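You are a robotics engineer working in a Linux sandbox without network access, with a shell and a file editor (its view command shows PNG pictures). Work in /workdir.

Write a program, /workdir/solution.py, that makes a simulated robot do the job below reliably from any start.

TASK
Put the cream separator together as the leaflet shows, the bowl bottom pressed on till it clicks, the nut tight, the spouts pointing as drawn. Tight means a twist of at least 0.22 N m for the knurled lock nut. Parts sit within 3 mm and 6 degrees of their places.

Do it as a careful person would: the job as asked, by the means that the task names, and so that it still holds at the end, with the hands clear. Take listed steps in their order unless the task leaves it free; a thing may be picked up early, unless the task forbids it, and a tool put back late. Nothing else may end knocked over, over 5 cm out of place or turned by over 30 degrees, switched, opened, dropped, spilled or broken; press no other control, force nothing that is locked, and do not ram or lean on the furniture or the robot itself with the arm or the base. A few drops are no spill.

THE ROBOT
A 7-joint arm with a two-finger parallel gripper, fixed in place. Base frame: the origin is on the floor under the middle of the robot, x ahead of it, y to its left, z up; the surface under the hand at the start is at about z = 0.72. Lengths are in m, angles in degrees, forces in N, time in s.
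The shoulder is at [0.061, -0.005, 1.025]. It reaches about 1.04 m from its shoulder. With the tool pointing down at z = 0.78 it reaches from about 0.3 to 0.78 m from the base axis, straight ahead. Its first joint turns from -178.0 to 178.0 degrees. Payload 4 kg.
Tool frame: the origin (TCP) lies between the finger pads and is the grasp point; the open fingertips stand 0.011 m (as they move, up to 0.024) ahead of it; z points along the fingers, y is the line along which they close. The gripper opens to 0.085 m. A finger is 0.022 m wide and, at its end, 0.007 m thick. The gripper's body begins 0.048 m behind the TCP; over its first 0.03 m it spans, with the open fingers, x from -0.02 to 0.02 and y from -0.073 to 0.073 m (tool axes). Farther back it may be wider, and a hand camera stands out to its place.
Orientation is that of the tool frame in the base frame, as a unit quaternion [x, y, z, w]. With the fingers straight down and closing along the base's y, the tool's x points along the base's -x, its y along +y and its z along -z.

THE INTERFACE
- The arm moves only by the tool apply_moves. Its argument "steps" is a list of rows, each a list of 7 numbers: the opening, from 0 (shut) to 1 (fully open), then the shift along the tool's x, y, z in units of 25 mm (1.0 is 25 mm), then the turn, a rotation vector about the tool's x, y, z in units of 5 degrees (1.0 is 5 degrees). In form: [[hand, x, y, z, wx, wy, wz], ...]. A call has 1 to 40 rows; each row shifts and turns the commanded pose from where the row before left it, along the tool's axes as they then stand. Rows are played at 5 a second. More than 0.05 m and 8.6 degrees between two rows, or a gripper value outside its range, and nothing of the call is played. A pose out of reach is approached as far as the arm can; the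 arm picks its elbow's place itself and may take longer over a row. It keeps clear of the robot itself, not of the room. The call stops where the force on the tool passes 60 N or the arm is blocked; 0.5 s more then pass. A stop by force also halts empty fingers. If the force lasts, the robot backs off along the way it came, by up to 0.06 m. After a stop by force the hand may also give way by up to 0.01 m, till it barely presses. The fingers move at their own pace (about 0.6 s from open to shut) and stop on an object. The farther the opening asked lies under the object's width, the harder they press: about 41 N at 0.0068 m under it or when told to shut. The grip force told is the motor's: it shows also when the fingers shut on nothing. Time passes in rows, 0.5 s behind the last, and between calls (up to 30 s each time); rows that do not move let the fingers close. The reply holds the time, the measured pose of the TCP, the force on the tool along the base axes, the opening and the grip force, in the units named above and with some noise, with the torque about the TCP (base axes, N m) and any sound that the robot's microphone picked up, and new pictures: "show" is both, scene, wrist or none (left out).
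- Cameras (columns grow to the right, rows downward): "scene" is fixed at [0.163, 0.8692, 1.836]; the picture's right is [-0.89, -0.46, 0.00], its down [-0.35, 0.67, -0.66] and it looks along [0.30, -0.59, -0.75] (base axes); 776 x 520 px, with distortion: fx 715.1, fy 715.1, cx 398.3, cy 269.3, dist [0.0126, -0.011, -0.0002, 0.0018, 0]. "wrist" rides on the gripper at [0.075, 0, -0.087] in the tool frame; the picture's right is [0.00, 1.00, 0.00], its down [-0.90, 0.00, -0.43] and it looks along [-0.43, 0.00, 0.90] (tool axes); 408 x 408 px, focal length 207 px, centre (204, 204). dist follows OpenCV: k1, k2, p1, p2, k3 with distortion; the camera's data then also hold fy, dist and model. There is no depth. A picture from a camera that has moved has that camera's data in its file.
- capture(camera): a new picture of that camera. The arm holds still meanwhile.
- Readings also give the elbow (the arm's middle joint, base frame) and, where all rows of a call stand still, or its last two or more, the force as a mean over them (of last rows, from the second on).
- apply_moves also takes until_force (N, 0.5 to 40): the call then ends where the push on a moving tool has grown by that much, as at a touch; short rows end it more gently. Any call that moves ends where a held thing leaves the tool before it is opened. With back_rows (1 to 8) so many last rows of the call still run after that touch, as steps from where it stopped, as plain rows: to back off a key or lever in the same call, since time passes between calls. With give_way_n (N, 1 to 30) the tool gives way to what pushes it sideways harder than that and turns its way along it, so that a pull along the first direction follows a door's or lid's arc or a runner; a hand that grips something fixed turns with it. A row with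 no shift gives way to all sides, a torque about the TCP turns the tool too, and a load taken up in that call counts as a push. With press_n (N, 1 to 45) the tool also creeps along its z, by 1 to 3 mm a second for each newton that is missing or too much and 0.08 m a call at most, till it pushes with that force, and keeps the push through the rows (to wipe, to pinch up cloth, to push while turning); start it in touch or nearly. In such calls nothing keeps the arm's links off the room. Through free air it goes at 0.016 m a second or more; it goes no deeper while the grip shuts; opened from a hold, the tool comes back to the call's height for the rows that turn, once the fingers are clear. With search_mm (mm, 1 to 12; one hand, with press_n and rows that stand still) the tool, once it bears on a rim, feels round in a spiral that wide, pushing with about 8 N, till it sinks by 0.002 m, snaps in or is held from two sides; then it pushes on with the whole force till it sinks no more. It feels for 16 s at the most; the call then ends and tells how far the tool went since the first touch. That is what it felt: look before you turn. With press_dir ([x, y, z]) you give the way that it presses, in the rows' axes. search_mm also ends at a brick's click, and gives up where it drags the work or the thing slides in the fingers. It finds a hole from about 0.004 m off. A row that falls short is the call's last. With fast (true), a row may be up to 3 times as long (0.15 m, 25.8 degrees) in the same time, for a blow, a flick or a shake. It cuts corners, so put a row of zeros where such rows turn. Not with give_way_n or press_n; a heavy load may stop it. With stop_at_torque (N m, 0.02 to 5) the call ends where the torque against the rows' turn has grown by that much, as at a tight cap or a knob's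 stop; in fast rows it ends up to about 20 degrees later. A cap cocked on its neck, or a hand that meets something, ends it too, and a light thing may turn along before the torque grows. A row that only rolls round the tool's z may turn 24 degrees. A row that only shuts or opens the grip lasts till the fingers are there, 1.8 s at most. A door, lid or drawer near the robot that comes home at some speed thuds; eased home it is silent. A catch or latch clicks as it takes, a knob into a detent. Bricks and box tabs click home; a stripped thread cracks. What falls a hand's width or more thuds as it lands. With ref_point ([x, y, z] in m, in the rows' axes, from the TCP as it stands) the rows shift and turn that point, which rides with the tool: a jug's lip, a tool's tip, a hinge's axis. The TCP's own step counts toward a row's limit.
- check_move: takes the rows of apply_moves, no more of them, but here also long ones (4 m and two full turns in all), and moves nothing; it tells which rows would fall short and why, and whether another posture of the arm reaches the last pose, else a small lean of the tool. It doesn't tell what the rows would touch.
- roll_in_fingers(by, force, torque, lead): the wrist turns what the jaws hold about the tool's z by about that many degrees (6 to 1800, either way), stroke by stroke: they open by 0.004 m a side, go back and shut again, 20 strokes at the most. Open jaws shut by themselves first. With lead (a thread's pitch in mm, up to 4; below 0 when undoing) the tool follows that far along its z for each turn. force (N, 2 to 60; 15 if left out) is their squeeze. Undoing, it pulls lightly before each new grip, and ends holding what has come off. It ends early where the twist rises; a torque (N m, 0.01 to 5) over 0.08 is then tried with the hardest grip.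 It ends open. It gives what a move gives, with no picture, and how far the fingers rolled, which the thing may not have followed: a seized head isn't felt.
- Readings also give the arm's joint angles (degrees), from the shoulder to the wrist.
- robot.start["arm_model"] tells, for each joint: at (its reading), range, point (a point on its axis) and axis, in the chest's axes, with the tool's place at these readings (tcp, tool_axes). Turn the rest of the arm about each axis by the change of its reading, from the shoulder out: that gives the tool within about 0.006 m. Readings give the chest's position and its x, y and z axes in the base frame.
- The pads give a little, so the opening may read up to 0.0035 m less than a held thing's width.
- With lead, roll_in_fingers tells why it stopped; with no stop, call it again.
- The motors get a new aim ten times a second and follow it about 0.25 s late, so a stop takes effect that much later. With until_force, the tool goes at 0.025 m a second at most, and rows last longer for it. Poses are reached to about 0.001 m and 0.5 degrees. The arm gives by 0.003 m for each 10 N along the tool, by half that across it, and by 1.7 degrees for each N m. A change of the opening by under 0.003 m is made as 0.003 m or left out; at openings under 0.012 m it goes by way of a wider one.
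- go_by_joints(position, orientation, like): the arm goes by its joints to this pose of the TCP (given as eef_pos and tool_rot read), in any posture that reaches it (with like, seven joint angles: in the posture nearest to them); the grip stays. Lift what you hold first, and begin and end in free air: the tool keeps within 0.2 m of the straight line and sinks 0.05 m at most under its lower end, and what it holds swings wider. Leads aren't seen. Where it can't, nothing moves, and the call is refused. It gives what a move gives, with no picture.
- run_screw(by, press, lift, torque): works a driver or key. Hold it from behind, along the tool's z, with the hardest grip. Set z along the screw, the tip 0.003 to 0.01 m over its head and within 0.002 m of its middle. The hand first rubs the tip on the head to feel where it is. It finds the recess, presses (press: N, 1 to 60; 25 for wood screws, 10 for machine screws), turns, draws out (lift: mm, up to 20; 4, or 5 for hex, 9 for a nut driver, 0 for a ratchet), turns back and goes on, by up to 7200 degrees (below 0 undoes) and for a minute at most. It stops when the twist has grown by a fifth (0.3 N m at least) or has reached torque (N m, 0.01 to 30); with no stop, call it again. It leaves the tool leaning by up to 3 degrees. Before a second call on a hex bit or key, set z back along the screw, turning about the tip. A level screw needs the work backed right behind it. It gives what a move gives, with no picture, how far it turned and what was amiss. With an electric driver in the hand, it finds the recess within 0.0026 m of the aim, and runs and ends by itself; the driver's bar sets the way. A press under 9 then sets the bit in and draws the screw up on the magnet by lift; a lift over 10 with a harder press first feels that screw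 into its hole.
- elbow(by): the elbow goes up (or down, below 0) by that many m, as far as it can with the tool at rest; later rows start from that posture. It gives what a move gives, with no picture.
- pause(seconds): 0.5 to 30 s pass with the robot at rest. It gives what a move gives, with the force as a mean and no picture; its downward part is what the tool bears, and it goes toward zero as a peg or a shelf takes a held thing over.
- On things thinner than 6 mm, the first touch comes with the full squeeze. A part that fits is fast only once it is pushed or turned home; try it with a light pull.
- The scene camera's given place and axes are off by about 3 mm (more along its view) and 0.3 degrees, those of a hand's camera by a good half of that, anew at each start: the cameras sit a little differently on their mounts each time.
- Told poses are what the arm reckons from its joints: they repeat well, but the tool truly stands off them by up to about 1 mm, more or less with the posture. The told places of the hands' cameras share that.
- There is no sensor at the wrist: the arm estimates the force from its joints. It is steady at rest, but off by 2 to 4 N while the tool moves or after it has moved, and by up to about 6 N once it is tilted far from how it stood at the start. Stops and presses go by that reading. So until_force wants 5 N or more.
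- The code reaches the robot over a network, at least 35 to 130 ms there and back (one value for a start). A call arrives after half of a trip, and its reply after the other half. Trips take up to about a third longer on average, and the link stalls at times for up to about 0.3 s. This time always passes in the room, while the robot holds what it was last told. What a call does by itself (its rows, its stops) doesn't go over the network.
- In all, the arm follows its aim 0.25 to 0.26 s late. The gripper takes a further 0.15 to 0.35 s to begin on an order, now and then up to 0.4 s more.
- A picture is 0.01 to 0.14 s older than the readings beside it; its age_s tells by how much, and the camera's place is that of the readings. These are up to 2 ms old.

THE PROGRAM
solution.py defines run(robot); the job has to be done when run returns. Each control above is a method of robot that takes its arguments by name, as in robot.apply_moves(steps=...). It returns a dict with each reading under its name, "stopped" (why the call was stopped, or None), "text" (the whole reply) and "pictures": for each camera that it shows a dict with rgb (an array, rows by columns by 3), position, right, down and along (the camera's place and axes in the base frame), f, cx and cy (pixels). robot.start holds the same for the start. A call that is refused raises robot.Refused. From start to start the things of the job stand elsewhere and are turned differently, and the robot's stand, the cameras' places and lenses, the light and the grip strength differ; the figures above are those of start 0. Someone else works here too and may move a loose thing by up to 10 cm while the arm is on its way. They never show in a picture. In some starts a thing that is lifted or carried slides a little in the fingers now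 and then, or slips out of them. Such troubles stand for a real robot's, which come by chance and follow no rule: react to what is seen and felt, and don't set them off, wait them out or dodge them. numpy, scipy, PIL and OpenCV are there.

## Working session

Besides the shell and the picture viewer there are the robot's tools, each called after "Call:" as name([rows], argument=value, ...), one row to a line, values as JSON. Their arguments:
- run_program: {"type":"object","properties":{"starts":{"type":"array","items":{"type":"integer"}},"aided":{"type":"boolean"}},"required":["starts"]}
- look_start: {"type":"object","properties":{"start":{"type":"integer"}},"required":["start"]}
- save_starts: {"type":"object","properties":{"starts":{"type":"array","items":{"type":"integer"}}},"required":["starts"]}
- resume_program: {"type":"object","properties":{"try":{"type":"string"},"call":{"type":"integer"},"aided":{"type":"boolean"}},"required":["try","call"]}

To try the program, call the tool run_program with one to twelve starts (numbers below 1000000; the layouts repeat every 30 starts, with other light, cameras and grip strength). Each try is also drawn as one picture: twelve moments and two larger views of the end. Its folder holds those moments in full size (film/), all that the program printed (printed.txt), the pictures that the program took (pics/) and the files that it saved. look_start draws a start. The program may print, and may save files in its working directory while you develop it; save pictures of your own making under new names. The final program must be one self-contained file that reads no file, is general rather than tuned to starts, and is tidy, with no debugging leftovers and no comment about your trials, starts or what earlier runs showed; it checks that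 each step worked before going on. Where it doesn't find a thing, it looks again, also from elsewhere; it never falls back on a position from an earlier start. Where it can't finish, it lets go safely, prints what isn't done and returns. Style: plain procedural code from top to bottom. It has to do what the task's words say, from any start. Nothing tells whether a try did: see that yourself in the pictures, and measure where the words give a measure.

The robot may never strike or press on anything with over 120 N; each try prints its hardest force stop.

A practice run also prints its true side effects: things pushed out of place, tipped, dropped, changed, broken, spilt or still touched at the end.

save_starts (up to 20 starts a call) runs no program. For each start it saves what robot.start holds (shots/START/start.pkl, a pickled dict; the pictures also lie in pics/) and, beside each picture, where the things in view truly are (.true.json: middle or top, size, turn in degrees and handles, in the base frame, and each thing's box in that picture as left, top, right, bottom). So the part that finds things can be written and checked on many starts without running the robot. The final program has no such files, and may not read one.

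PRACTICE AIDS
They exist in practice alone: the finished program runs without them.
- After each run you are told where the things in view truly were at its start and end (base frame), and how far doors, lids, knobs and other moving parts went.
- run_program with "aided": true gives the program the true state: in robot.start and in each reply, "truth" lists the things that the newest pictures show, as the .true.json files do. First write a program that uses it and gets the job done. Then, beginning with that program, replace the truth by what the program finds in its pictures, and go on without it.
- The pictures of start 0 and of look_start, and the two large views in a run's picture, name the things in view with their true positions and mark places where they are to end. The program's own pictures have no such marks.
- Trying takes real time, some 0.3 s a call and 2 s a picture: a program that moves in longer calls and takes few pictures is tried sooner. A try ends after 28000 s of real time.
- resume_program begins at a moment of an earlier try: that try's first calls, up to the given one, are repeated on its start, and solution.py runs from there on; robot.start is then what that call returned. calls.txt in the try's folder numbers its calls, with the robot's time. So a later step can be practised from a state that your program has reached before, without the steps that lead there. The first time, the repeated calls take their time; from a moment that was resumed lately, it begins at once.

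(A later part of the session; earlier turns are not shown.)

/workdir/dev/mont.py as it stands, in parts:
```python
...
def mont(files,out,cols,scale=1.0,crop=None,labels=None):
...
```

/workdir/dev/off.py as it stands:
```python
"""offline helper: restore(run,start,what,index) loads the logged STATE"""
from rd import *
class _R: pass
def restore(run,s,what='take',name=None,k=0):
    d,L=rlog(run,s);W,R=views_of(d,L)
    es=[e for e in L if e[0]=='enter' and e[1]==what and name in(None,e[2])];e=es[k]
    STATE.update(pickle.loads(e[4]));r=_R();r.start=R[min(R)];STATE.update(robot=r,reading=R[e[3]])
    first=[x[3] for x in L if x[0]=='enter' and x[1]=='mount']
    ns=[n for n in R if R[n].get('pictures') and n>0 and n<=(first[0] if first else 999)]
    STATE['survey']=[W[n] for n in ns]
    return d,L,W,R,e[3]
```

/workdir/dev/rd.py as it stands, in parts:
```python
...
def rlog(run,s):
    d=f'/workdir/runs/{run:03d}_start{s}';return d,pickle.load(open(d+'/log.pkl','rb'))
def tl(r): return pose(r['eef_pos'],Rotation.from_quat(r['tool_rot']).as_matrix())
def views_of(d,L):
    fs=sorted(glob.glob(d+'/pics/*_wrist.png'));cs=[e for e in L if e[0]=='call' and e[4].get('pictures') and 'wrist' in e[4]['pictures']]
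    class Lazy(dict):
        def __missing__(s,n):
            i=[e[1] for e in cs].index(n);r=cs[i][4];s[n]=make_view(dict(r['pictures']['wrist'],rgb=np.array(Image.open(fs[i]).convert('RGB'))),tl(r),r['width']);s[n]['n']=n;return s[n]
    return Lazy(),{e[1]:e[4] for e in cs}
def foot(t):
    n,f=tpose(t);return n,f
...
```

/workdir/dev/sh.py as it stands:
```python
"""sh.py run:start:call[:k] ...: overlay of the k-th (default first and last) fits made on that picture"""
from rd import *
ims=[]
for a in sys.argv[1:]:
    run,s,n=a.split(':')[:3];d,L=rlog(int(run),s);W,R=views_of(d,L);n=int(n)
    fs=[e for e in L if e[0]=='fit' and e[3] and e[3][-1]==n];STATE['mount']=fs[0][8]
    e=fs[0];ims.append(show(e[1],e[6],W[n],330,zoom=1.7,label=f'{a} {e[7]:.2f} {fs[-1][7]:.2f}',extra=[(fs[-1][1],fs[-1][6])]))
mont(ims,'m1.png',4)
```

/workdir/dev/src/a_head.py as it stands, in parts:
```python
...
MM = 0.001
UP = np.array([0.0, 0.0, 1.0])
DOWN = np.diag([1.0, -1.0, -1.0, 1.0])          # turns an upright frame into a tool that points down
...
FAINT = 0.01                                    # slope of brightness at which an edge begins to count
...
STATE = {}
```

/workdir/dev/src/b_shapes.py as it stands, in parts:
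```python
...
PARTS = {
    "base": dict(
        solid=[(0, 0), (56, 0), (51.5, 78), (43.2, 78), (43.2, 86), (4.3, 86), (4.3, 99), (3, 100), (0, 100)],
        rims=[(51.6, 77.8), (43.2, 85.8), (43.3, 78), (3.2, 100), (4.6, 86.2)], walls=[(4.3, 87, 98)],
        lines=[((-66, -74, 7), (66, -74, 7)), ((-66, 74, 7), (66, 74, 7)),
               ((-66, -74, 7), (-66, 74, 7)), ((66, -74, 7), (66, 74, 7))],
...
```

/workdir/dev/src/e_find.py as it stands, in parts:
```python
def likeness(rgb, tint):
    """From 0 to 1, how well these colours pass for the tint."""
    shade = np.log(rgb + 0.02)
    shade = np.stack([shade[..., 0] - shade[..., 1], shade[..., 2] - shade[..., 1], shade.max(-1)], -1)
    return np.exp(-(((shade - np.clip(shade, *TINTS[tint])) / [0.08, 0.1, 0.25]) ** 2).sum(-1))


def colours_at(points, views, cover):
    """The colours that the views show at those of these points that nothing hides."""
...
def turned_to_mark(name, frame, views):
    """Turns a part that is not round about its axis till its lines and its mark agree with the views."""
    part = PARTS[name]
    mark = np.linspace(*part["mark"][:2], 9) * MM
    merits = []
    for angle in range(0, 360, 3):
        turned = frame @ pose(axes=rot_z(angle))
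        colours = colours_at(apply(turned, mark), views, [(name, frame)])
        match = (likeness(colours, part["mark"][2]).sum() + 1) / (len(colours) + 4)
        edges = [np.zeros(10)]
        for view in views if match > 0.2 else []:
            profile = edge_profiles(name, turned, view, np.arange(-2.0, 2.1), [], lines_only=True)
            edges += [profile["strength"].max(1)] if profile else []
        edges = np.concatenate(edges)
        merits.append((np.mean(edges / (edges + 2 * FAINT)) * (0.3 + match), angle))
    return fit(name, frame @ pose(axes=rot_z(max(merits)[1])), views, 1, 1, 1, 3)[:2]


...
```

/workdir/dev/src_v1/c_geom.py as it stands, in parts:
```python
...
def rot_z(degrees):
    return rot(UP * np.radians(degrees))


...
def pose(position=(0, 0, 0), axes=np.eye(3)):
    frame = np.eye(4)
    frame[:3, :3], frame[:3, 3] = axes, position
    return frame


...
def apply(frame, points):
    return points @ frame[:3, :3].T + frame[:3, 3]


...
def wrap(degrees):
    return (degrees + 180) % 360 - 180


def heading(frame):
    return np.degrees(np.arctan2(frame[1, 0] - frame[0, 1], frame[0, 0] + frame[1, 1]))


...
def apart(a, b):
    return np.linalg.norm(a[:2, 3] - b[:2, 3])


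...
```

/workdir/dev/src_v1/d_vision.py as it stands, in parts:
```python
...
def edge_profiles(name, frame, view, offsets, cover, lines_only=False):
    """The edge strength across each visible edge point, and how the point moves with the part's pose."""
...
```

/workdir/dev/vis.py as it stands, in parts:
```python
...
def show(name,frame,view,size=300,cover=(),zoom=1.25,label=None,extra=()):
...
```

```bash
cd /workdir/dev; python3 sm.py 19 8 | cut -c1-230 | grep -v "cone disc"; python3 rd.py 19 8 22 62 | cut -c1-190 | grep -v "^    fit" | sed 's/mean force.*//'
```

```text
take bowl bottom -> it is not in the han w15.6/39 q [0.6, 0.35, 0.6, 0.35, 0.67, 0.22, 0.62, 0.29, 0.14, 0.16, 0.28]  
   put bowl bottom -> it is not i 48 ['(500.6,58.8,852.7) l6.5  q0.24', '(500.5,59.5,849.1) l8.0  q0.30'] []  T []
   put_back bowl bottom -> None c 54 [] ['52:stopped in row z799.1 F0']  T []
take bowl bottom -> None cpu 0.3 w15.6/34 q [0.82, 0.25, 0.82, 0.25, 0.84, 0.24, 0.81, 0.25, 0.76, 0.77, 0.76]  
   put bowl bottom -> None cpu 0. 86 ['(529.1,65.4,806.9) l0.5 h q0.74', '(529.1,65.4,806.9) l0.5 h q0.73'] ['80:stopped in row z854.7 F3'] ['81:snap'] T []
take rubber ring -> None cpu 0.3 w6.0/40 q [0.67, 0.66, 0.68, 0.66, 0.81, 0.78, 0.72, 0.72, 0.79, 0.81, 0.83]  
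   put rubber ring -> None cpu 0. 110 ['(529.8,66.0,817.6) l0.1 h q0.60', '(531.0,66.6,818.0) l8.1 h q0.62'] []  T [([816, 820], [530, 66], 0)]
take top disc -> None cpu 0.2 w21.9/41 q [0.77, 0.76, 0.77, 0.76, 0.81, 0.79, 0.78, 0.77, 0.6, 0.62, 0.64]  
   put top disc -> the held thing 283 [] ['283:the held thing z923.7 F0'] ['283:thud'] T []
take top disc -> None cpu 0.2 w22.4/41 q [0.8, 0.79, 0.8, 0.79, 0.8, 0.76, 0.78, 0.76, 0.64, 0.63, 0.64]  
   put top disc -> None cpu 0.2 316 ['(530.0,64.9,842.1) l0.7 h q0.67', '(530.2,64.9,842.6) l0.8 h q0.67'] ['312:stopped in row z876.9 F2']  T [([841, 862], [530, 65], 0)]
take bowl hood -> None cpu 0.3 w59.7/41 q [0.71, 0.71, 0.71, 0.71, 0.71, 0.7, 0.7, 0.7, 0.68, 0.69, 0.69]  
   put bowl hood -> None cpu 0.2 339 ['(530.3,65.0,821.5) l0.8 h q0.61', '(531.0,65.1,822.2) l1.7 h q0.60'] ['335:stopped in row z847.4 F1']  T [([820, 866], [530, 65], 0)]
take lock nut -> None cpu 0.5 w33.2/38 q [0.62, 0.5, 0.63, 0.5, 0.59, 0.44, 0.59, 0.41, 0.45, 0.59, 0.61]  
   put lock nut -> None cpu 0.4 369 ['(529.0,65.2,867.2) l1.7 h q0.62', '(528.2,64.3,869.2) l3.6 h q0.58'] ['359:stopped in row z899.4 F2', '366:the twist at t z896.7 F1']  T []
take skim milk spout -> None cpu 0.6 w4.4/38 q [0.7, 0.69, 0.7, 0.69, 0.63, 0.62, 0.65, 0.65, 0.58, 0.58, 0.58]  
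   put skim milk spout -> None cp 395 ['(528.4,65.2,798.1) l0.1 q0.68', '(528.4,65.2,798.0) l0.1 q0.68'] ['391:stopped in row z884.9 F2']  T [([798, 875], [530, 65], 0)]
take cream spout -> None cpu 0.4 w3.2/37 q [0.72, 0.72, 0.72, 0.72, 0.63, 0.63, 0.67, 0.68, 0.58, 0.59, 0.59]  
   put cream spout -> None cpu 0. 419 ['(528.5,64.6,867.9) l0.9 h q0.72', '(528.5,64.6,867.9) l0.9 h q0.72'] ['415:stopped in row z905.5 F2']  T [([868, 897], [530, 65], 0)]
take float chamber -> stopped in row 2:  w0.0/34 q [0.78, 0.77, 0.78, 0.77, 0.74, 0.73, 0.74, 0.73] ['431:stopped in row z835.8 F0'] 
take float chamber -> None cpu 0.3 w4.4/39 q [0.78, 0.78, 0.78, 0.78, 0.7, 0.7, 0.74, 0.74, 0.57, 0.57, 0.57]  
   put float chamber -> None cpu  463 ['(528.6,65.3,889.6) l0.6 h q0.63', '(528.6,65.3,889.5) l0.6 h q0.63'] ['459:stopped in row z929.1 F0']  T [([890, 925], [530, 65], 0)]
take float -> None cpu 0.3 w54.7/41 q [0.76, 0.71, 0.76, 0.71, 0.7, 0.61, 0.7, 0.64, 0.68, 0.69, 0.69]  
   put float -> None cpu 0.4 493 ['(528.5,64.8,900.7) l2.1 h q0.69', '(528.5,64.8,900.6) l2.3 h q0.68'] []  T [([900, 917], [529, 65], 0)]
take milk tank -> None cpu 0.2 w4.4/38 q [0.79, 0.77, 0.79, 0.77, 0.71, 0.69, 0.75, 0.74, 0.28, 0.5, 0.6]  
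   put milk tank -> None cpu 0.3 517 ['(530.8,64.7,918.6) l0.3 h q0.75', '(530.9,64.6,918.6) l0.2 h q0.75'] ['513:stopped in row z1000.3 F1']  T [([918, 1000], [531, 64], 0)]
take tap pin -> None cpu 0.2 w20.1/35 q [0.63, 0.6, 0.63, 0.6, 0.68, 0.67, 0.64, 0.62, 0.61, 0.55, 0.59]  
   put tap pin -> None cpu 0.3 541 ['(531.1,63.9,926.2) l0.6 h q0.52', '(531.1,63.8,925.8) l0.7 h q0.52'] ['537:stopped in row z1028.1 F2']  T [([926, 1023], [531, 64], 0)]
48 54 86 110 134 159 190 220 243 269 283 316 339 369 395 419 463 493 517 541
23 go_by t73 (486.8,484.1,990.0) l14.7 h49.1 F[-1, 2, 1] w85.2/0  
25 go_by t76 (507.3,224.3,989.7) l15.1 h27.2 F[-1, 1, 0] w85.2/0  
27 go_by t79 (508.4,4.0,990.5) l14.9 h1.0 F[0, 2, -1] w85.2/0  
29 go_by t82 (489.7,-206.0,989.7) l15.1 h-25.3 F[-1, 1, 0] w85.2/0  
31 go_by t84 (318.8,-227.0,990.3) l0.3 h-40.5 F[1, 0, 1] w85.2/0  
33 go_by t88 (318.0,13.7,990.4) l0.3 h4.1 F[-1, -2, -2] w85.2/0  
  # calibrate  -> 0.7163578222531752 cpu 0.2
  # scan  -> (40, 210, 420, 3) cpu 25.7
  # find_parts  -> ['(528.0,65.0,720.9)l0.8h-180', '(339.5,228.4,726.0)l18.5h-180', '(381.7,329.8,737.5)l2.5h-180', '(544.5,337.1,739.6)l2.9h-180', '(378.7,411.1,738.5)l0.8h-0', '(462.4,333.
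  # find_leaflet  -> (722.2,311.1,720.0)l0.0h-2 cpu 2.7
  # survey  -> None cpu 89.5
35 apply t120 (318.2,13.5,990.4) l0.3 h4.1 F[-1, -2, -2] w29.6/0   
  # plan_grip bowl bottom -> (0.0,0.0,46.5)l0.0h-140 cpu 0.0
36 go_by t123 (285.5,225.8,885.7) l18.2 h40.0 F[-1, 0, 0] w29.6/0  
  # plan_grip bowl bottom -> (0.0,0.0,46.5)l0.0h-140 cpu 0.0
38 apply t125 (304.6,226.5,824.8) l18.5 h40.2 F[-1, 1, 1] w29.6/0  
40 apply t127 (307.9,226.9,819.6) l18.5 h40.3 F[-2, 1, -3] w29.6/0  
41 apply t130 (325.2,227.6,766.8) l18.5 h40.3 F[-3, 0, 0] w29.6/0 {'until_force': 7} 
42 apply t131 (324.8,227.7,768.0) l18.5 h40.2 F[-3, -1, 2] w15.6/38   
43 apply t133 (315.1,227.1,796.5) l18.5 h40.3 F[-1, -1, -3] w15.6/39  
44 apply t134 (315.2,226.4,837.3) l18.5 h40.2 F[-2, 1, -2] w15.6/38  
  # take bowl bottom -> it is not in the hand cpu 0.3
46 apply t136 (314.9,226.7,866.4) l18.5 h40.3 F[-1, 2, -2] w15.6/39  
47 go_by t139 (496.5,62.6,902.9) l0.4 h3.6 F[-1, 0, -1] w15.6/39  
  # put bowl bottom -> it is not in the hand cpu 0.1
49 apply t142 (496.6,63.3,933.6) l0.4 h3.6 F[0, 0, -3] w15.6/39  
50 apply t142 (496.7,63.4,938.4) l0.4 h3.6 F[-1, 0, 0] w15.6/39  
51 go_by t146 (324.5,227.8,838.0) l18.5 h40.3 F[-1, 1, -2] w15.6/39  
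52 apply t149 (324.0,226.9,799.1) l18.5 h40.3 F[-1, 1, 0] w15.6/39 {'until_force': 7} stopped in row 10: the force on the tool changed by as much as was asked; the commanded pose now lies on
53 apply t150 (324.7,227.8,799.0) l18.5 h40.3 F[-1, 1, 0] w29.6/0   
54 apply t152 (324.3,227.0,869.7) l18.5 h40.3 F[-2, 0, -2] w29.6/0  
  # put_back bowl bottom -> None cpu 0.0
55 apply t154 (324.3,227.1,869.4) l18.5 h40.3 F[-2, 0, -2] w84.8/0   
56 go_by t157 (301.1,196.0,960.7) l7.9 h39.8 F[2, 0, -1] w84.8/0  
58 go_by t159 (412.4,172.2,959.9) l7.9 h26.7 F[-1, 1, 0] w84.8/0  
60 go_by t162 (295.8,310.1,960.1) l7.9 h53.2 F[-1, 0, 0] w84.8/0  
  # scan  -> (46, 106, 106, 3) cpu 1.9
  # candidates  -> [(0.59, '(342.0,224.9,725.8)l20.7h-0')] cpu 0.9
  # find_again bowl bottom -> True cpu 2.9
62 apply t167 (296.1,309.9,960.1) l7.9 h53.1 F[-1, 0, 0] w29.2/0   
  # plan_grip bowl bottom -> (0.0,0.0,46.5)l0.0h100 cpu 0.0
```

View /workdir/runs/019_start8/film.png

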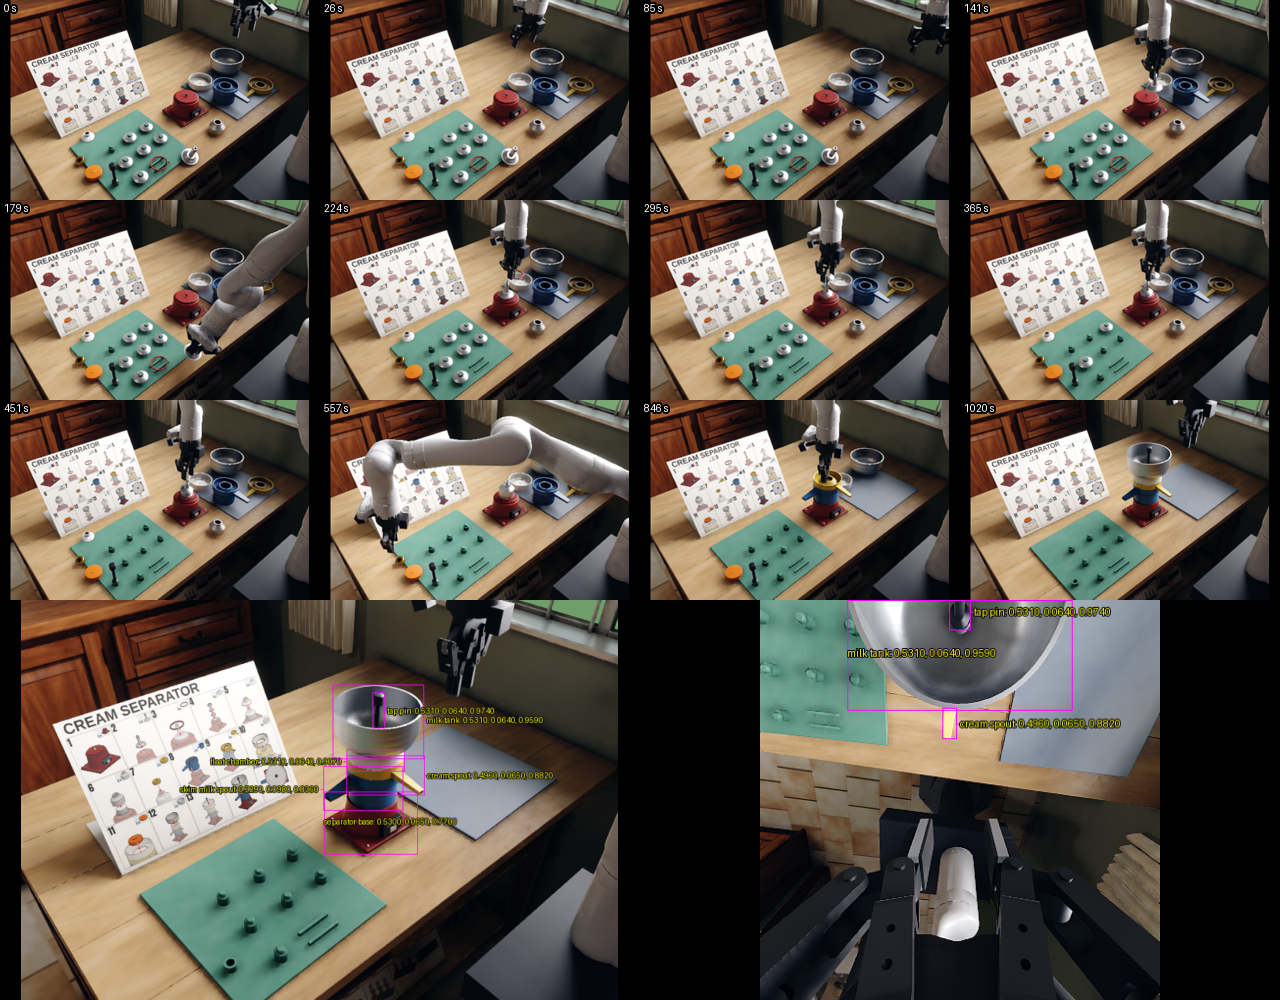

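```bash
cd /workdir/dev; python3 rd.py 19 8 278 298 | cut -c1-170 | grep -v "^    fit" | sed 's/mean force.*//'; python3 rd.py 19 8 427 442 | cut -c1-170 | grep -v "^    fit" | sed 's/mean force.*//'; python3 sh.py 19:8:39 19:8:45 19:8:48 19:8:72
```

```text
278 apply t461 (658.8,452.2,763.6) l9.9 h39.8 F[-2, 0, 0] w36.4/0 {'until_force': 7} 
279 apply t463 (658.9,452.2,763.9) l9.9 h39.8 F[-2, 0, 0] w21.9/40   
280 apply t465 (659.1,452.0,794.4) l9.9 h39.8 F[1, 0, 1] w21.9/41  
281 apply t466 (658.8,452.0,834.2) l9.9 h39.8 F[1, 1, 0] w21.9/41  
  # take top disc -> None cpu 0.2
283 go_by t469 (638.4,228.7,923.7) l10.6 h20.2 F[-2, 0, 0] w11.2/0  the held thing left the tool; the commanded pose is now the measured one heard=thud
  # put top disc -> the held thing left the tool; the commanded pose is now the measured one cpu 0.0
284 apply t470 (637.3,232.6,921.8) l10.5 h20.2 F[1, 0, 0] w36.0/0   
285 apply t472 (637.9,232.8,951.9) l10.5 h20.2 F[-1, 2, -1] w36.0/0  
286 apply t472 (638.7,228.7,954.1) l10.5 h20.2 F[0, 2, -1] w36.0/0  
287 apply t474 (638.7,228.7,954.0) l10.5 h20.2 F[-1, 2, -1] w85.2/0   
288 go_by t476 (593.9,210.5,960.3) l7.9 h22.0 F[0, 2, 0] w85.2/0  
290 go_by t478 (692.8,153.6,960.0) l8.1 h14.1 F[-1, 1, 0] w85.2/0  
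292 go_by t480 (625.0,320.1,959.9) l8.0 h30.0 F[0, 0, 0] w85.2/0  
  # scan  -> (46, 106, 106, 3) cpu 1.3
  # candidates  -> [(0.71, '(638.8,234.1,728.0)l1.0h0'), (0.25, '(741.6,141.4,751.9)l0.6h-0')] cpu 0.9
  # find_again top disc -> True cpu 2.3
294 apply t485 (624.9,320.2,959.9) l7.9 h29.9 F[0, 0, -1] w36.4/0   
  # plan_grip top disc -> (0.0,0.0,36.3)l0.0h-20 cpu 0.0
295 go_by t488 (639.4,236.4,845.4) l1.1 h-19.9 F[0, 1, 1] w36.4/0  
  # plan_grip top disc -> (0.0,0.0,36.3)l0.0h-20 cpu 0.0
297 apply t490 (639.2,234.8,784.2) l0.2 h-19.8 F[1, 1, 1] w36.4/0  
427 apply t856 (627.1,-64.5,791.8) l0.2 h-9.6 F[-1, 1, 1] w16.8/0  
428 apply t858 (626.8,-64.1,766.5) l0.3 h-9.6 F[1, 1, 3] w16.8/0 {'until_force': 7} 
429 apply t859 (626.7,-64.0,766.2) l0.2 h-9.6 F[1, 1, 2] w2.7/37   
430 apply t860 (626.9,-64.3,796.0) l0.2 h-9.6 F[-1, 0, -2] w2.7/37  
431 apply t861 (626.4,-64.0,835.8) l0.2 h-9.6 F[-1, 0, 0] w0.0/34  stopped in row 2: the held thing left the tool; the commanded pose is now the measured one
  # take float chamber -> stopped in row 2: the held thing left the tool; the commanded pose is now the measured one cpu 0.3
432 apply t863 (626.4,-64.0,835.9) l0.2 h-9.6 F[-1, 0, 0] w16.0/0   
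433 apply t864 (626.4,-64.2,866.7) l0.2 h-9.6 F[-1, 0, -1] w16.0/0  
434 apply t866 (626.5,-64.2,865.6) l0.2 h-9.6 F[0, 1, 0] w85.2/0   
435 go_by t868 (568.2,-106.5,960.1) l8.1 h-11.5 F[0, 0, 0] w85.2/0  
437 go_by t870 (619.7,-209.0,960.0) l7.8 h-19.8 F[-1, 2, 0] w85.2/0  
439 go_by t873 (654.9,-32.8,960.3) l8.1 h-2.8 F[1, 0, 2] w85.2/0  
  # scan  -> (46, 106, 106, 3) cpu 1.5
  # candidates  -> [(0.83, '(619.5,-87.1,727.1)l0.7h-0')] cpu 1.0
  # find_again float chamber -> True cpu 2.5
441 apply t879 (655.3,-32.0,959.8) l8.1 h-2.8 F[-1, 0, 0] w16.3/0   
  # plan_grip float chamber -> (-49.8,-18.1,39.5)l0.0h-70 cpu 0.0
442 go_by t883 (571.4,-104.3,859.3) l0.6 h-70.3 F[-1, 2, 1] w16.3/0  
```

View /workdir/dev/m1.png

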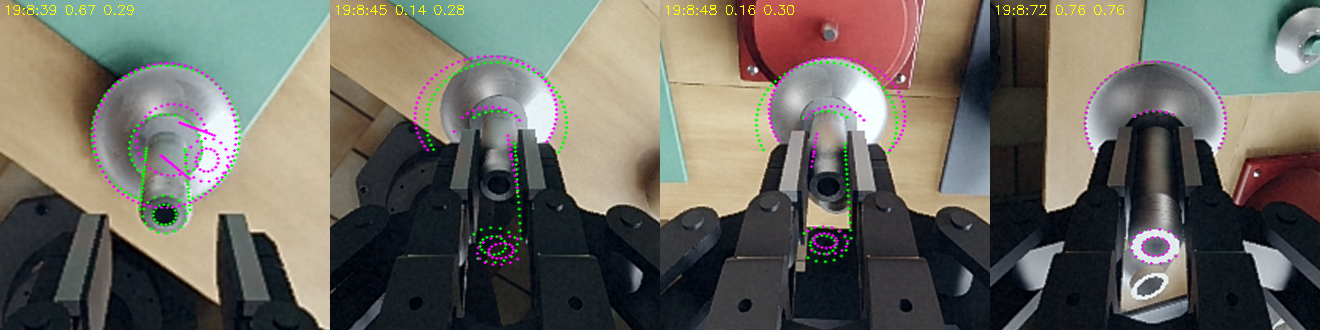

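```bash
cd /workdir/dev; cat > yaw.py <<'P'
"""yaw.py RUN START...: truth yaw of the spouts over the calls, and fitted headings"""
from rd import *
for s in sys.argv[2:]:
    d,L=rlog(int(sys.argv[1]),s);P={e[1]:e[4] for e in L if e[0]=='call'}
    for nm in ('skim milk spout','cream spout'):
        n0=[e[3] for e in L if e[0]=='enter' and e[1]=='mount' and e[2]==nm][0];o=[];last=None
        for e in L:
            if e[0]=='call' and e[1]>n0:
                t=[t for t in e[4].get('truth',[]) if t['name']==nm]
                F=[f for f in L if f[0]=='fit' and f[1]==nm and f[3]==[e[1]]]
                if t and (F or t[0]['yaw']!=last): last=t[0]['yaw'];o.append(f"{e[1]}:{wrap(t[0]['yaw']-90):.0f}"+(f"({heading(F[0][6]):.1f})" if F else ''))
        print(s,nm,*o)
P
python3 yaw.py 19 0 1 2 5 8 10 13; python3 sm.py 19 1 | grep -A3 "take skim" | cut -c1-250
```

```text
0 skim milk spout 302:-175 306:-175(-174.9) 308:-175(-175.2) 312:-174 314:-174(-174.8) 316:91 318:91(90.4) 320:91(90.4) 324:90 327:90(90.2) 342:90(90.6)
0 cream spout 328:85 331:85(85.3) 333:85(85.2) 339:85(85.2) 341:-180 342:-180(-180.0) 344:-180(-180.0) 351:-180(-179.9) 367:-180(-179.9)
1 skim milk spout 316:-168 318:-168(-168.4) 320:-168(-168.8) 324:-164 326:-164(-169.8) 327:-163 328:97 330:97(89.3) 331:98 332:98(90.1) 339:98(89.8) 367:98(90.9)
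1 cream spout 340:102 343:102(101.9) 344:100 345:99(101.7) 356:99(98.9) 358:99(98.9) 363:98 364:98(99.0) 366:179 367:179(179.9) 369:179(-180.0) 376:179(-180.0) 392:179(-180.0)
2 skim milk spout 303:-177 307:-177(-177.0) 309:-177(-177.0) 312:-178 315:-178(-177.7) 317:85 319:85(91.1) 320:90 321:90(89.8) 322:91 328:91(91.1) 342:91(91.0)
2 cream spout 329:9 332:9(9.0) 334:9(8.3) 340:9(8.6) 341:-179 342:-179(-179.5) 344:-180(-179.6) 351:-180(-179.8) 367:-180(-179.8)
5 skim milk spout 299:-172 303:-172(-171.9) 305:-172(-172.1) 311:-172(-171.9) 313:90 314:91 315:91(90.3) 317:91(90.3) 324:91(90.2) 339:91(91.0)
5 cream spout 325:-99 328:-99(-98.7) 330:-99(-98.4) 336:-99(-98.3) 338:-180 339:-180(179.8) 341:-180(-179.8) 348:-180(-179.7) 363:-180(-178.8)
8 skim milk spout 370:-179 374:-179(-178.7) 376:-179(-178.6) 379:-178 382:-178(-177.9) 384:88 386:88(88.1) 387:91 388:90(90.4) 391:91 395:91(90.7) 410:91(90.9)
8 cream spout 396:91 399:91(91.7) 401:91(91.7) 404:90 407:90(91.2) 409:179 410:179(-179.9) 411:-180 412:-180(-179.5) 419:-180(-179.8) 454:-180(-179.8)
10 skim milk spout 341:-100 345:-100(-99.9) 347:-100(-100.2) 353:-100(-100.0) 355:90 356:90(89.8) 357:27 359:19 361:36 363:27 365:19 367:36 370:90 371:90(89.9) 372:27 374:19 376:36 378:27 380:19 382:36 386:-97 400:-97(-96.7) 402:-97(-96.7) 405:-96 408:-96(-96.6) 410:90 412:90(89.9) 414:90(89.9) 421:90(89.9) 436:90(89.7)
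10 cream spout 422:-110 425:-110(-109.7) 427:-110(-109.5) 432:-109 433:-110(-109.4) 435:-180 436:-180(-179.8) 437:179 438:179(179.8) 445:179(179.8) 461:179(179.8)
13 skim milk spout 312:-136 316:-136(-136.2) 318:-136(-136.5) 322:-135 324:-135(-139.3) 326:139 328:139(135.5) 330:139(135.2) 337:139(138.8) 352:139(138.9)
13 cream spout 338:-177 341:-177(-177.1) 343:-177(-176.9) 349:-177(-177.2) 351:-134 352:-135(-134.6) 354:-135(-134.6) 357:-134 361:-134(-132.9) 377:-134(-132.9)
take skim milk spout -> None cpu 0.7 w3.3/55 q [0.72, 0.71, 0.72, 0.71, 0.67, 0.66, 0.69, 0.69, 0.59, 0.59, 0.59]  
   put skim milk spout -> None cp 339 ['(628.9,-37.3,798.2) l0.3 q0.69', '(628.9,-37.3,798.2) l0.2 q0.69'] ['335:stopped in row z887.0 F-1']  T [([798, 875], [629, -36], 0)]
take cream spout -> it is not where it w w14.1/0 q [0.73, 0.72, 0.73, 0.72, 0.06, 0.06]  
take cream spout -> None cpu 0.4 w3.0/54 q [0.79, 0.79, 0.79, 0.79, 0.73, 0.72, 0.76, 0.76, 0.57, 0.59, 0.59]  
```

```bash
cd /workdir/dev; python3 sm.py 19 10 | grep -A9 "take bowl hood" | cut -c1-220; python3 rd.py 19 10 300 430 | grep -E "^  #|fit (base|lock)" | cut -c1-170 | head -70
```

```text
take bowl hood -> None cpu 0.3 w58.7/55 q [0.61, 0.61, 0.61, 0.61, 0.63, 0.62, 0.61, 0.59, 0.57, 0.58, 0.58]  
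   put bowl hood -> None cpu 0.2 288 ['(631.8,-34.8,822.2) l1.9  q0.55', '(633.4,-35.2,823.8) l4.7  q0.53'] ['284:stopped in row z847.5 F2']  T [([820, 866], [630, -35], 0)]
take lock nut -> there is no way to grip w41.9/0 q [0.65, 0.59, 0.68, 0.65]  
take lock nut -> there is no way to grip w42.2/0 q [0.64, 0.57, 0.67, 0.71]  
take lock nut -> None cpu 0.4 w31.7/55 q [0.55, 0.56, 0.58, 0.55, 0.55, 0.55, 0.54, 0.55, 0.4, 0.52, 0.55]  
   put lock nut -> None cpu 0.4 340 ['(630.0,-36.0,866.5) l1.8  q0.59', '(630.1,-36.2,867.0) l4.1 h q0.60'] ['330:stopped in row z905.8 F3', '337:the twist at t z897.8 F2']  T []
take skim milk spout -> None cpu 0.8 w3.6/51 q [0.63, 0.62, 0.63, 0.62, 0.62, 0.61, 0.61, 0.61, 0.56, 0.54, 0.57]  
   put skim milk spout -> the sep 368 ['(635.8,-90.5,915.0) l0.4 q0.62', '(635.8,-90.6,915.0) l0.4 q0.62'] []  T [([1024, 1128], [667, 1], 8)]
   put skim milk spout -> the sep 383 ['(636.4,-90.2,915.4) l0.0 q0.62', '(636.4,-90.2,915.4) l0.0 q0.62'] []  T [([1024, 1129], [667, 1], 8)]
   put_back skim milk spout -> No 390 [] []  T []
  # scan  -> (46, 106, 106, 3) cpu 1.4
  # candidates  -> [(0.6, '(731.2,281.2,726.6)l6.6h-0')] cpu 0.6
  # find_again lock nut -> True cpu 2.1
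  # plan_grip lock nut -> (-1.4,-0.8,29.6)l10.0h30 cpu 0.1
    fit lock nut v[304] q0.64 (730.2,279.2,724.2) l9.1 h-0.2 d[-1.0, -2.0, -2.3] 
    fit lock nut v[304] q0.57 (731.3,281.1,726.9) l0.0 h-0.2 d[1.1, 1.9, -0.1] 
    fit lock nut v[304] q0.67 (729.8,278.9,722.9) l9.2 h-0.2 d[-0.4, -0.3, -1.3] 
    fit lock nut v[304] q0.71 (729.2,279.3,720.0) l0.0 h-0.2 d[-0.6, 0.4, -0.0] 
  # plan_grip lock nut -> None cpu 0.2
  # take lock nut -> there is no way to grip it cpu 0.3
  # scan  -> (46, 106, 106, 3) cpu 1.3
  # candidates  -> [(0.58, '(731.0,282.0,726.1)l3.7h-0')] cpu 0.6
  # find_again lock nut -> True cpu 1.9
  # plan_grip lock nut -> (-1.5,-0.6,29.6)l10.0h20 cpu 0.1
    fit lock nut v[315] q0.55 (730.3,282.1,724.9) l5.0 h0.0 d[-0.7, 0.1, -1.1] 
    fit lock nut v[315] q0.56 (731.3,282.0,727.0) l0.0 h0.0 d[1.1, -0.1, -0.0] 
    fit lock nut v[315] q0.58 (731.1,281.9,725.6) l0.7 h0.1 d[-0.2, -0.1, -1.4] 
    fit lock nut v[315] q0.55 (731.7,282.0,727.0) l0.0 h0.1 d[0.5, 0.1, -0.0] 
  # plan_grip lock nut -> (-1.5,-0.6,29.6)l10.0h20 cpu 0.1
    fit lock nut v[317] q0.55 (731.7,281.5,726.8) l1.1 h0.1 d[0.1, -0.5, -0.2] 
    fit lock nut v[317] q0.55 (731.9,281.5,727.0) l0.0 h0.1 d[0.2, 0.0, 0.0] 
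    fit lock nut v[315, 317] q0.54 (731.7,281.6,726.6) l1.0 h0.1 d[-0.2, 0.1, -0.4] 
    fit lock nut v[315, 317] q0.55 (731.9,281.7,727.0) l0.0 h0.1 d[0.1, 0.1, -0.0] 
    fit lock nut v[323] q0.40 (731.5,280.8,796.9) l0.1 h0.1 d[-0.1, -0.6, 0.0] 
    fit lock nut v[323] q0.52 (731.1,280.4,796.5) l4.2 h-0.0 d[-0.4, -0.9, -0.4] 
    fit lock nut v[323] q0.55 (730.8,280.3,796.1) l5.8 h-0.1 d[-0.8, -1.1, -0.7] 
  # take lock nut -> None cpu 0.4
    fit lock nut v[325] q0.42 (614.9,-34.1,915.6) l0.2 h-17.7 d[0.4, 0.2, 0.2] 
    fit lock nut v[325] q0.46 (615.3,-34.1,916.4) l1.3 h-17.7 d[0.8, 0.2, 1.1] 
    fit lock nut v[325] q0.53 (616.6,-33.8,918.6) l12.4 h-17.3 d[2.2, 0.5, 3.3] 
    fit lock nut v[327] q0.42 (630.2,-36.2,896.3) l0.2 h-17.8 d[-0.4, -0.7, 0.3] 
    fit lock nut v[327] q0.50 (631.0,-36.5,897.3) l1.9 h-17.9 d[0.4, -1.0, 1.4] 
    fit lock nut v[327] q0.49 (631.5,-36.8,898.2) l3.6 h-17.9 d[0.9, -1.3, 2.2] 
    fit lock nut v[340] q0.58 (629.8,-36.0,866.3) l0.1 h179.8 d[-1.0, -0.3, 0.3] 
    fit lock nut v[340] q0.59 (630.0,-36.0,866.5) l1.8 h179.9 d[-0.8, -0.4, 0.5] 
    fit lock nut v[340] q0.60 (630.1,-36.2,867.0) l4.1 h-179.9 d[-0.7, -0.6, 1.0] 
  # sits_right lock nut -> True cpu 0.0
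  # put lock nut -> None cpu 0.4
  # mount lock nut -> None cpu 5.4
  # plan_grip skim milk spout -> (26.5,45.9,86.5)l0.0h-30 cpu 0.2
  # plan_grip skim milk spout -> (26.5,45.9,86.5)l0.0h-30 cpu 0.2
  # take skim milk spout -> None cpu 0.8
    fit base v[356] q0.15 (629.9,-32.9,719.6) l0.0 h180.0 d[-0.3, 2.4, -0.0] err[-0.1, 2.1, -0.4] z720.0 tilt0
  # scan  -> (36, 106, 106, 3) cpu 1.1
  # candidates  -> [] cpu 0.5
  # scan  -> (36, 106, 106, 3) cpu 2.2
  # candidates  -> [] cpu 0.7
  # find_tower  -> False cpu 4.7
  # put skim milk spout -> the separator was not found cpu 4.8
    fit base v[371] q0.14 (630.2,-33.1,719.6) l0.0 h180.0 d[-0.0, 2.3, -0.0] err[0.2, 1.9, -0.4] z720.0 tilt0
  # scan  -> (36, 106, 106, 3) cpu 1.1
  # candidates  -> [] cpu 0.5
  # scan  -> (36, 106, 106, 3) cpu 2.2
  # candidates  -> [] cpu 0.7
  # find_tower  -> False cpu 4.7
  # put skim milk spout -> the separator was not found cpu 4.9
  # put_back skim milk spout -> None cpu 0.0
  # scan  -> (46, 106, 106, 3) cpu 1.4
  # candidates  -> [(0.6, '(458.3,-113.2,720.1)l0.3h-97')] cpu 1.2
  # find_again skim milk spout -> True cpu 2.6
  # plan_grip skim milk spout -> (-18.1,49.8,86.5)l0.0h-160 cpu 0.2
  # plan_grip skim milk spout -> (-18.1,49.8,86.5)l0.0h-160 cpu 0.2
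  # take skim milk spout -> None cpu 0.7
    fit base v[412] q0.48 (630.6,-36.7,719.6) l0.1 h179.9 d[0.4, -1.4, 0.0] err[0.6, -1.8, -0.4] z720.0 tilt0
  # sits_right skim milk spout -> True cpu 0.2
  # put skim milk spout -> None cpu 0.5
  # mount skim milk spout -> None cpu 14.4
  # plan_grip cream spout -> (-40.6,-34.1,37.5)l0.0h130 cpu 0.1
  # plan_grip cream spout -> (-40.6,-34.1,37.5)l0.0h130 cpu 0.1
```

```bash
cd /workdir/dev; cat > bias.py <<'P'
"""bias.py RUN starts: errors (tool frame, mm) of the last in-hand fit and the support fit, and the final offset from the base"""
from rd import *
import collections
E=collections.defaultdict(list)
for a in sys.argv[1:]:
    run,s=a.split(':');d,L=rlog(int(run),s);P={e[1]:e[4] for e in L if e[0]=='call'}
    T={}
    def tr(n,nm,near):
        c=[f for t in P[n].get('truth',[]) for m,f in [foot(t)] if m==nm and apart(f,near)<0.01 and abs(f[2,3]-near[2,3])<0.02]
        return max(c,key=lambda f:f[2,3]) if c else None
    idx=[i for i,e in enumerate(L) if e[0]=='enter' and e[1]=='put']
    for i in idx:
        nm=L[i][2];j=next(k for k in range(i,len(L)) if L[k][0]=='say' and L[k][1].startswith('put '))
        if 'None' not in L[j][1]: continue
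        k=next(k for k in range(i,j) if L[k][0]=='enter' and L[k][1]=='sits_right');S=pickle.loads(L[k][4])
        fs=[e for e in L[i:k] if e[0]=='fit'];own=[e for e in fs if e[1]==nm][-1];sup=[e for e in fs if e[1]!=nm][-1]
        n=own[3][-1];T0=tl(P[n]);held=T0@S['grip'];R=rot_z(heading(T0@DOWN)).T
        c=lambda nm,g:apply(g,UP*PARTS[nm]['height']/2)
        t=tr(n,nm,held);e1=R@(c(nm,held)-c(nm,t))*1000 if t is not None else [np.nan]*3
        t=tr(sup[3][-1],sup[1],sup[6]);e2=R@(c(sup[1],sup[6])-c(sup[1],t))*1000 if t is not None else [np.nan]*3
        last=[e for e in L[k:j] if e[0]=='fit'][0];t=tr(last[3][-1],nm,last[6])
        b=[t for m in range(last[3][-1]) if m in P for t in P[m].get('truth',[]) if t['name']=='separator base'][-1]['centre']
        e3=R@(c(nm,t)-b)*1000 if t is not None else [np.nan]*3
        e4=R@(c(nm,last[6])-c(nm,t))*1000 if t is not None else [np.nan]*3
        e5=R@(sup[6][:3,3]-b)*1000
        E[nm].append(np.r_[e1,e2[:2],e5[:2],e3[:2],e4[:2]])
import warnings;warnings.simplefilter('ignore')
print('held xyz | support xy | support fit - base | final - base | check xy')
for nm,v in E.items():
    m,sd=np.nanmean(v,0),np.nanstd(v,0);print(f'{nm:16}',len(v),' '.join(f'{a:4.1f}±{b:.1f}'+(' |' if i in(2,4,6,8) else '') for i,(a,b) in enumerate(zip(m,sd))))
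P
python3 bias.py 19:{0,1,2,5,8,9,10,13}; python3 sh.py 19:10:356 19:10:412 19:1:330 19:13:330 19:10:317 19:10:325 19:10:327 19:10:340
```

```text
held xyz | support xy | support fit - base | final - base | check xy
bowl bottom      8  nan±nan  nan±nan  nan±nan |  0.1±0.5 -0.4±0.7 |  0.1±0.6 -0.3±0.7 |  nan±nan  nan±nan |  nan±nan  nan±nan
rubber ring      8  0.4±0.6  0.1±0.8  1.4±0.7 |  nan±nan  nan±nan |  0.2±0.4 -0.0±0.6 | -0.0±0.6  0.9±0.4 | -0.1±0.6 -0.5±0.5
cone disc        48  0.1±0.5  0.1±0.6  0.3±0.8 |  nan±nan  nan±nan |  0.3±0.4 -0.2±0.5 |  0.1±0.3 -0.2±0.6 |  0.2±0.6 -0.1±0.6
top disc         8  0.1±0.3  0.2±0.6  0.9±0.6 |  nan±nan  nan±nan |  0.4±0.3 -0.3±0.6 |  0.1±0.3 -0.3±0.5 |  0.5±0.5 -0.2±0.4
bowl hood        8  0.2±0.4  0.1±0.5  0.7±0.5 |  nan±nan  nan±nan |  0.3±0.4 -0.2±0.5 | -0.0±0.2  0.0±0.7 |  0.3±0.4  0.0±0.5
lock nut         8  nan±nan  nan±nan  nan±nan |  nan±nan  nan±nan |  0.3±0.5 -0.2±0.5 |  nan±nan  nan±nan |  nan±nan  nan±nan
skim milk spout  8 -0.1±0.6 -0.3±0.3  0.7±0.5 |  0.8±0.8 -1.1±0.9 |  0.7±0.8 -1.1±0.8 |  0.4±0.5 -0.5±0.7 |  0.1±0.8 -0.1±0.3
cream spout      8 -0.2±0.4 -0.0±0.6  0.2±0.5 |  0.0±0.6 -0.3±0.6 | -0.2±0.8 -0.8±1.0 | -0.2±0.8 -0.3±1.1 |  0.1±0.5 -0.2±0.4
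float chamber    8 -0.1±0.6  0.1±0.3  0.4±0.6 |  0.0±0.6 -0.1±0.5 | -0.4±1.2 -0.8±0.8 | -0.1±1.3 -0.5±0.7 | -0.2±0.6 -0.2±0.4
float            8 -0.1±0.4 -0.1±0.7  0.5±1.0 | -0.4±0.5 -0.0±0.5 | -0.5±1.4 -0.5±0.9 | -0.6±1.7 -0.5±1.2 | -0.2±0.6 -0.2±0.5
milk tank        8  0.0±0.8 -0.1±0.8  0.5±0.8 | -0.1±0.7 -0.2±0.5 | -0.2±1.6 -0.6±1.1 |  0.4±1.5 -0.8±1.7 | -0.1±0.6  0.1±0.4
tap pin          7  0.1±0.5 -0.4±0.5 -0.6±0.4 | -0.4±0.6  0.1±0.6 |  0.6±1.1 -1.2±1.6 |  0.4±1.1 -1.1±1.4 |  0.6±0.4 -0.1±0.4
```

View /workdir/dev/m1.png

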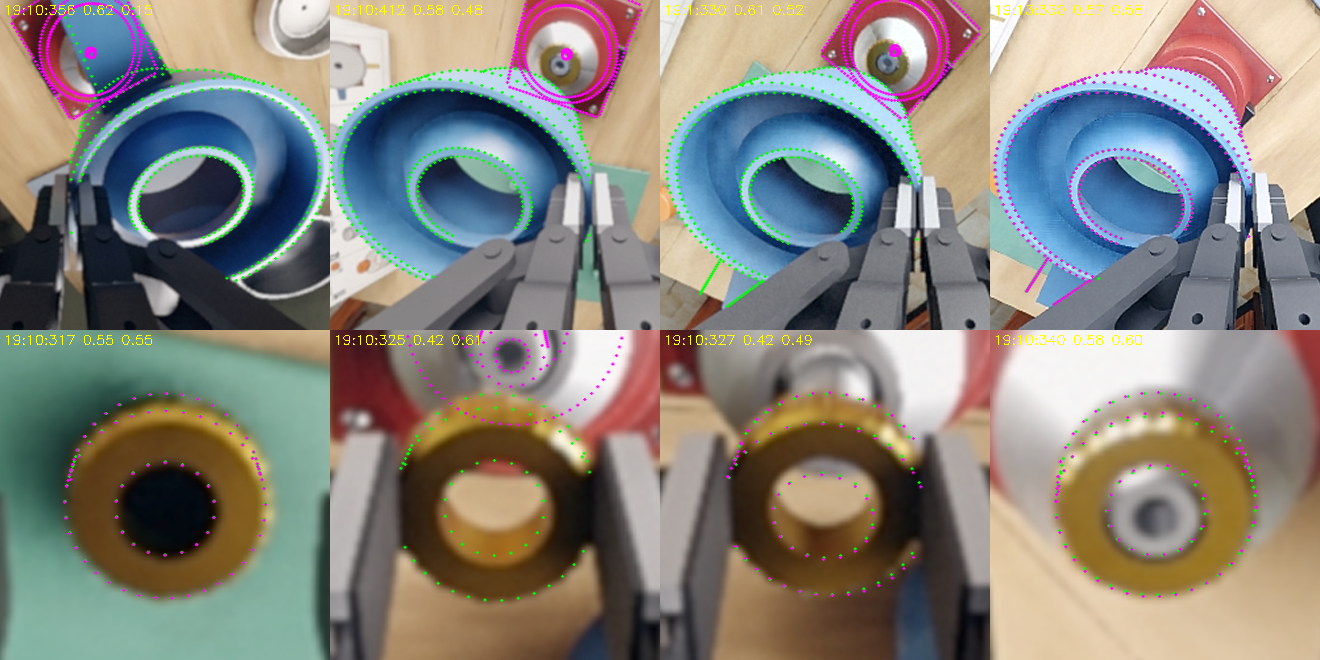

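```bash
cd /workdir/dev; cat > t17.py <<'P'
from off import *
# in-hand heading search for spouts against truth
def search(name,frame,views,span):
    part=PARTS[name];mark=np.linspace(*part['mark'][:2],9)*MM;out=[]
    for angle in np.arange(-span,span+.1,1.0):
        turned=frame@pose(axes=rot_z(angle))
        colours=colours_at(apply(turned,mark),views,[(name,frame)])
        match=(likeness(colours,part['mark'][2]).sum()+1)/(len(colours)+4)
        edges=[np.zeros(10)]
        for view in views:
            p=edge_profiles(name,turned,view,np.arange(-1.0,1.1),[],lines_only=True)
            edges+=[p['strength'].max(1)] if p else []
        edges=np.concatenate(edges);out.append((np.mean(edges/(edges+2*FAINT))*(0.3+match),angle,len(edges)-10,match))
    return max(out)
for s in (0,1,2,5,8,9,10,13):
    d,L=rlog(19,s);W,R=views_of(d,L);seen=set();o=[]
    for e in L:
        if e[0]=='fit' and 'spout' in e[1] and len(e[3])==1 and (e[1],e[3][0]) not in seen and e[6][2,3]>0.76 and e[7]>0.4:
            n=e[3][0];seen.add((e[1],n));STATE['mount']=e[8]
            t=[t for t in R[n].get('truth',[]) if t['name']==e[1]]
            if not t: continue
            m,a,c,ma=search(e[1],e[6],[W[n]],15);tr=t[0]['yaw']-90
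            o.append(f"{e[1][0]}{n}:{wrap(heading(e[6])-tr):.0f}>{wrap(heading(e[6])+a-tr):.0f}({m:.2f},{c})")
    print(s,*o)
P
python3 t17.py
cat > t18.py <<'P'
from off import *
ims=[]
for s in (0,2,5,8):
    d,L=rlog(19,s);W,R=views_of(d,L);seen=[]
    for e in L:
        if e[0]=='fit' and e[1]=='lock nut' and len(e[3])==1 and e[3][0] not in seen:
            seen.append(e[3][0]);STATE['mount']=e[8]
            if len(seen) in (2,3,5,6):
                PARTS['x']=dict(PARTS['lock nut'],points=np.zeros((0,3)),along=np.zeros((0,3)),edge=np.zeros(0),walls=[]);ims.append(show('x',e[6],W[e[3][0]],250,zoom=1.4,label=f'{s}:{e[3][0]}'))
mont(ims,'m1.png',8)
P
python3 t18.py
```

```text
0 s314:-1>-4(0.41,34) s318:-1>-4(0.14,34) s320:-1>-4(0.14,34) s327:0>0(0.16,18) c339:0>15(0.00,0) c342:0>15(0.00,0) s342:1>-0(0.47,38) c344:0>-15(0.01,8) c351:0>15(0.00,0) c367:0>3(0.15,12)
1 s326:-6>-6(0.60,34) s330:-8>0(0.18,17) s332:-8>-1(0.19,17) s339:-8>-0(0.20,18) c364:1>-14(0.00,9) c367:1>-14(0.01,9) s367:-7>-1(0.52,38) c369:1>-14(0.00,10) c376:1>16(0.00,0) c392:1>-9(0.16,12)
2 s315:0>0(0.63,34) s319:-0>-0(0.59,35) s321:-0>-0(0.55,35) s328:0>-1(0.38,37) c340:-0>13(0.06,8) c342:-1>14(0.00,0) s342:0>0(0.61,35) c344:0>15(0.00,0) c351:0>0(0.21,11) c367:0>11(0.17,11)
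5 s311:0>-1(0.48,32) s315:-1>-2(0.44,32) s317:-1>-2(0.48,32) s324:-1>-1(0.31,18) c336:1>16(0.00,0) c339:-0>15(0.00,0) s339:-0>-15(0.11,38) c341:0>15(0.00,0) c348:0>0(0.17,11) c363:1>2(0.14,9)
8 s382:0>0(0.73,34) s386:0>0(0.63,34) s388:0>0(0.58,34) s395:-0>-0(0.46,36) c407:1>16(0.00,0) c410:1>16(0.00,0) s410:-0>-0(0.60,38) c412:0>15(0.00,0) c419:0>1(0.49,22) c454:0>-3(0.15,10)
9 s338:-1>-1(0.50,35) s342:-1>-1(0.53,35) s344:-1>-1(0.50,35) s351:-0>-1(0.34,37) c363:-2>-6(0.05,10) c365:9>1(0.46,25) s365:-1>0(0.49,27) c367:8>0(0.61,25) c376:8>0(0.64,33) c392:8>0(0.50,21)
10 s353:-0>-0(0.50,38) s356:-0>-0(0.53,38) s371:-0>1(0.54,38) s408:-1>-16(0.00,17) s412:-0>-15(0.05,17) s414:-0>-14(0.01,17) s421:-0>-15(0.02,18) c433:1>1(0.48,33) c436:0>0(0.71,33) s436:-0>-0(0.55,38) c438:1>1(0.70,33) c445:1>1(0.74,36) c461:1>2(0.23,15)
13 s324:-4>-4(0.52,34) s328:-3>1(0.36,32) s330:-4>0(0.32,31) s337:-0>-0(0.39,18) c349:-0>15(0.00,0) c352:0>12(0.02,8) s352:-0>-11(0.16,38) c354:0>15(0.00,0) c361:1>2(0.19,8) c377:1>-4(0.16,11)
```

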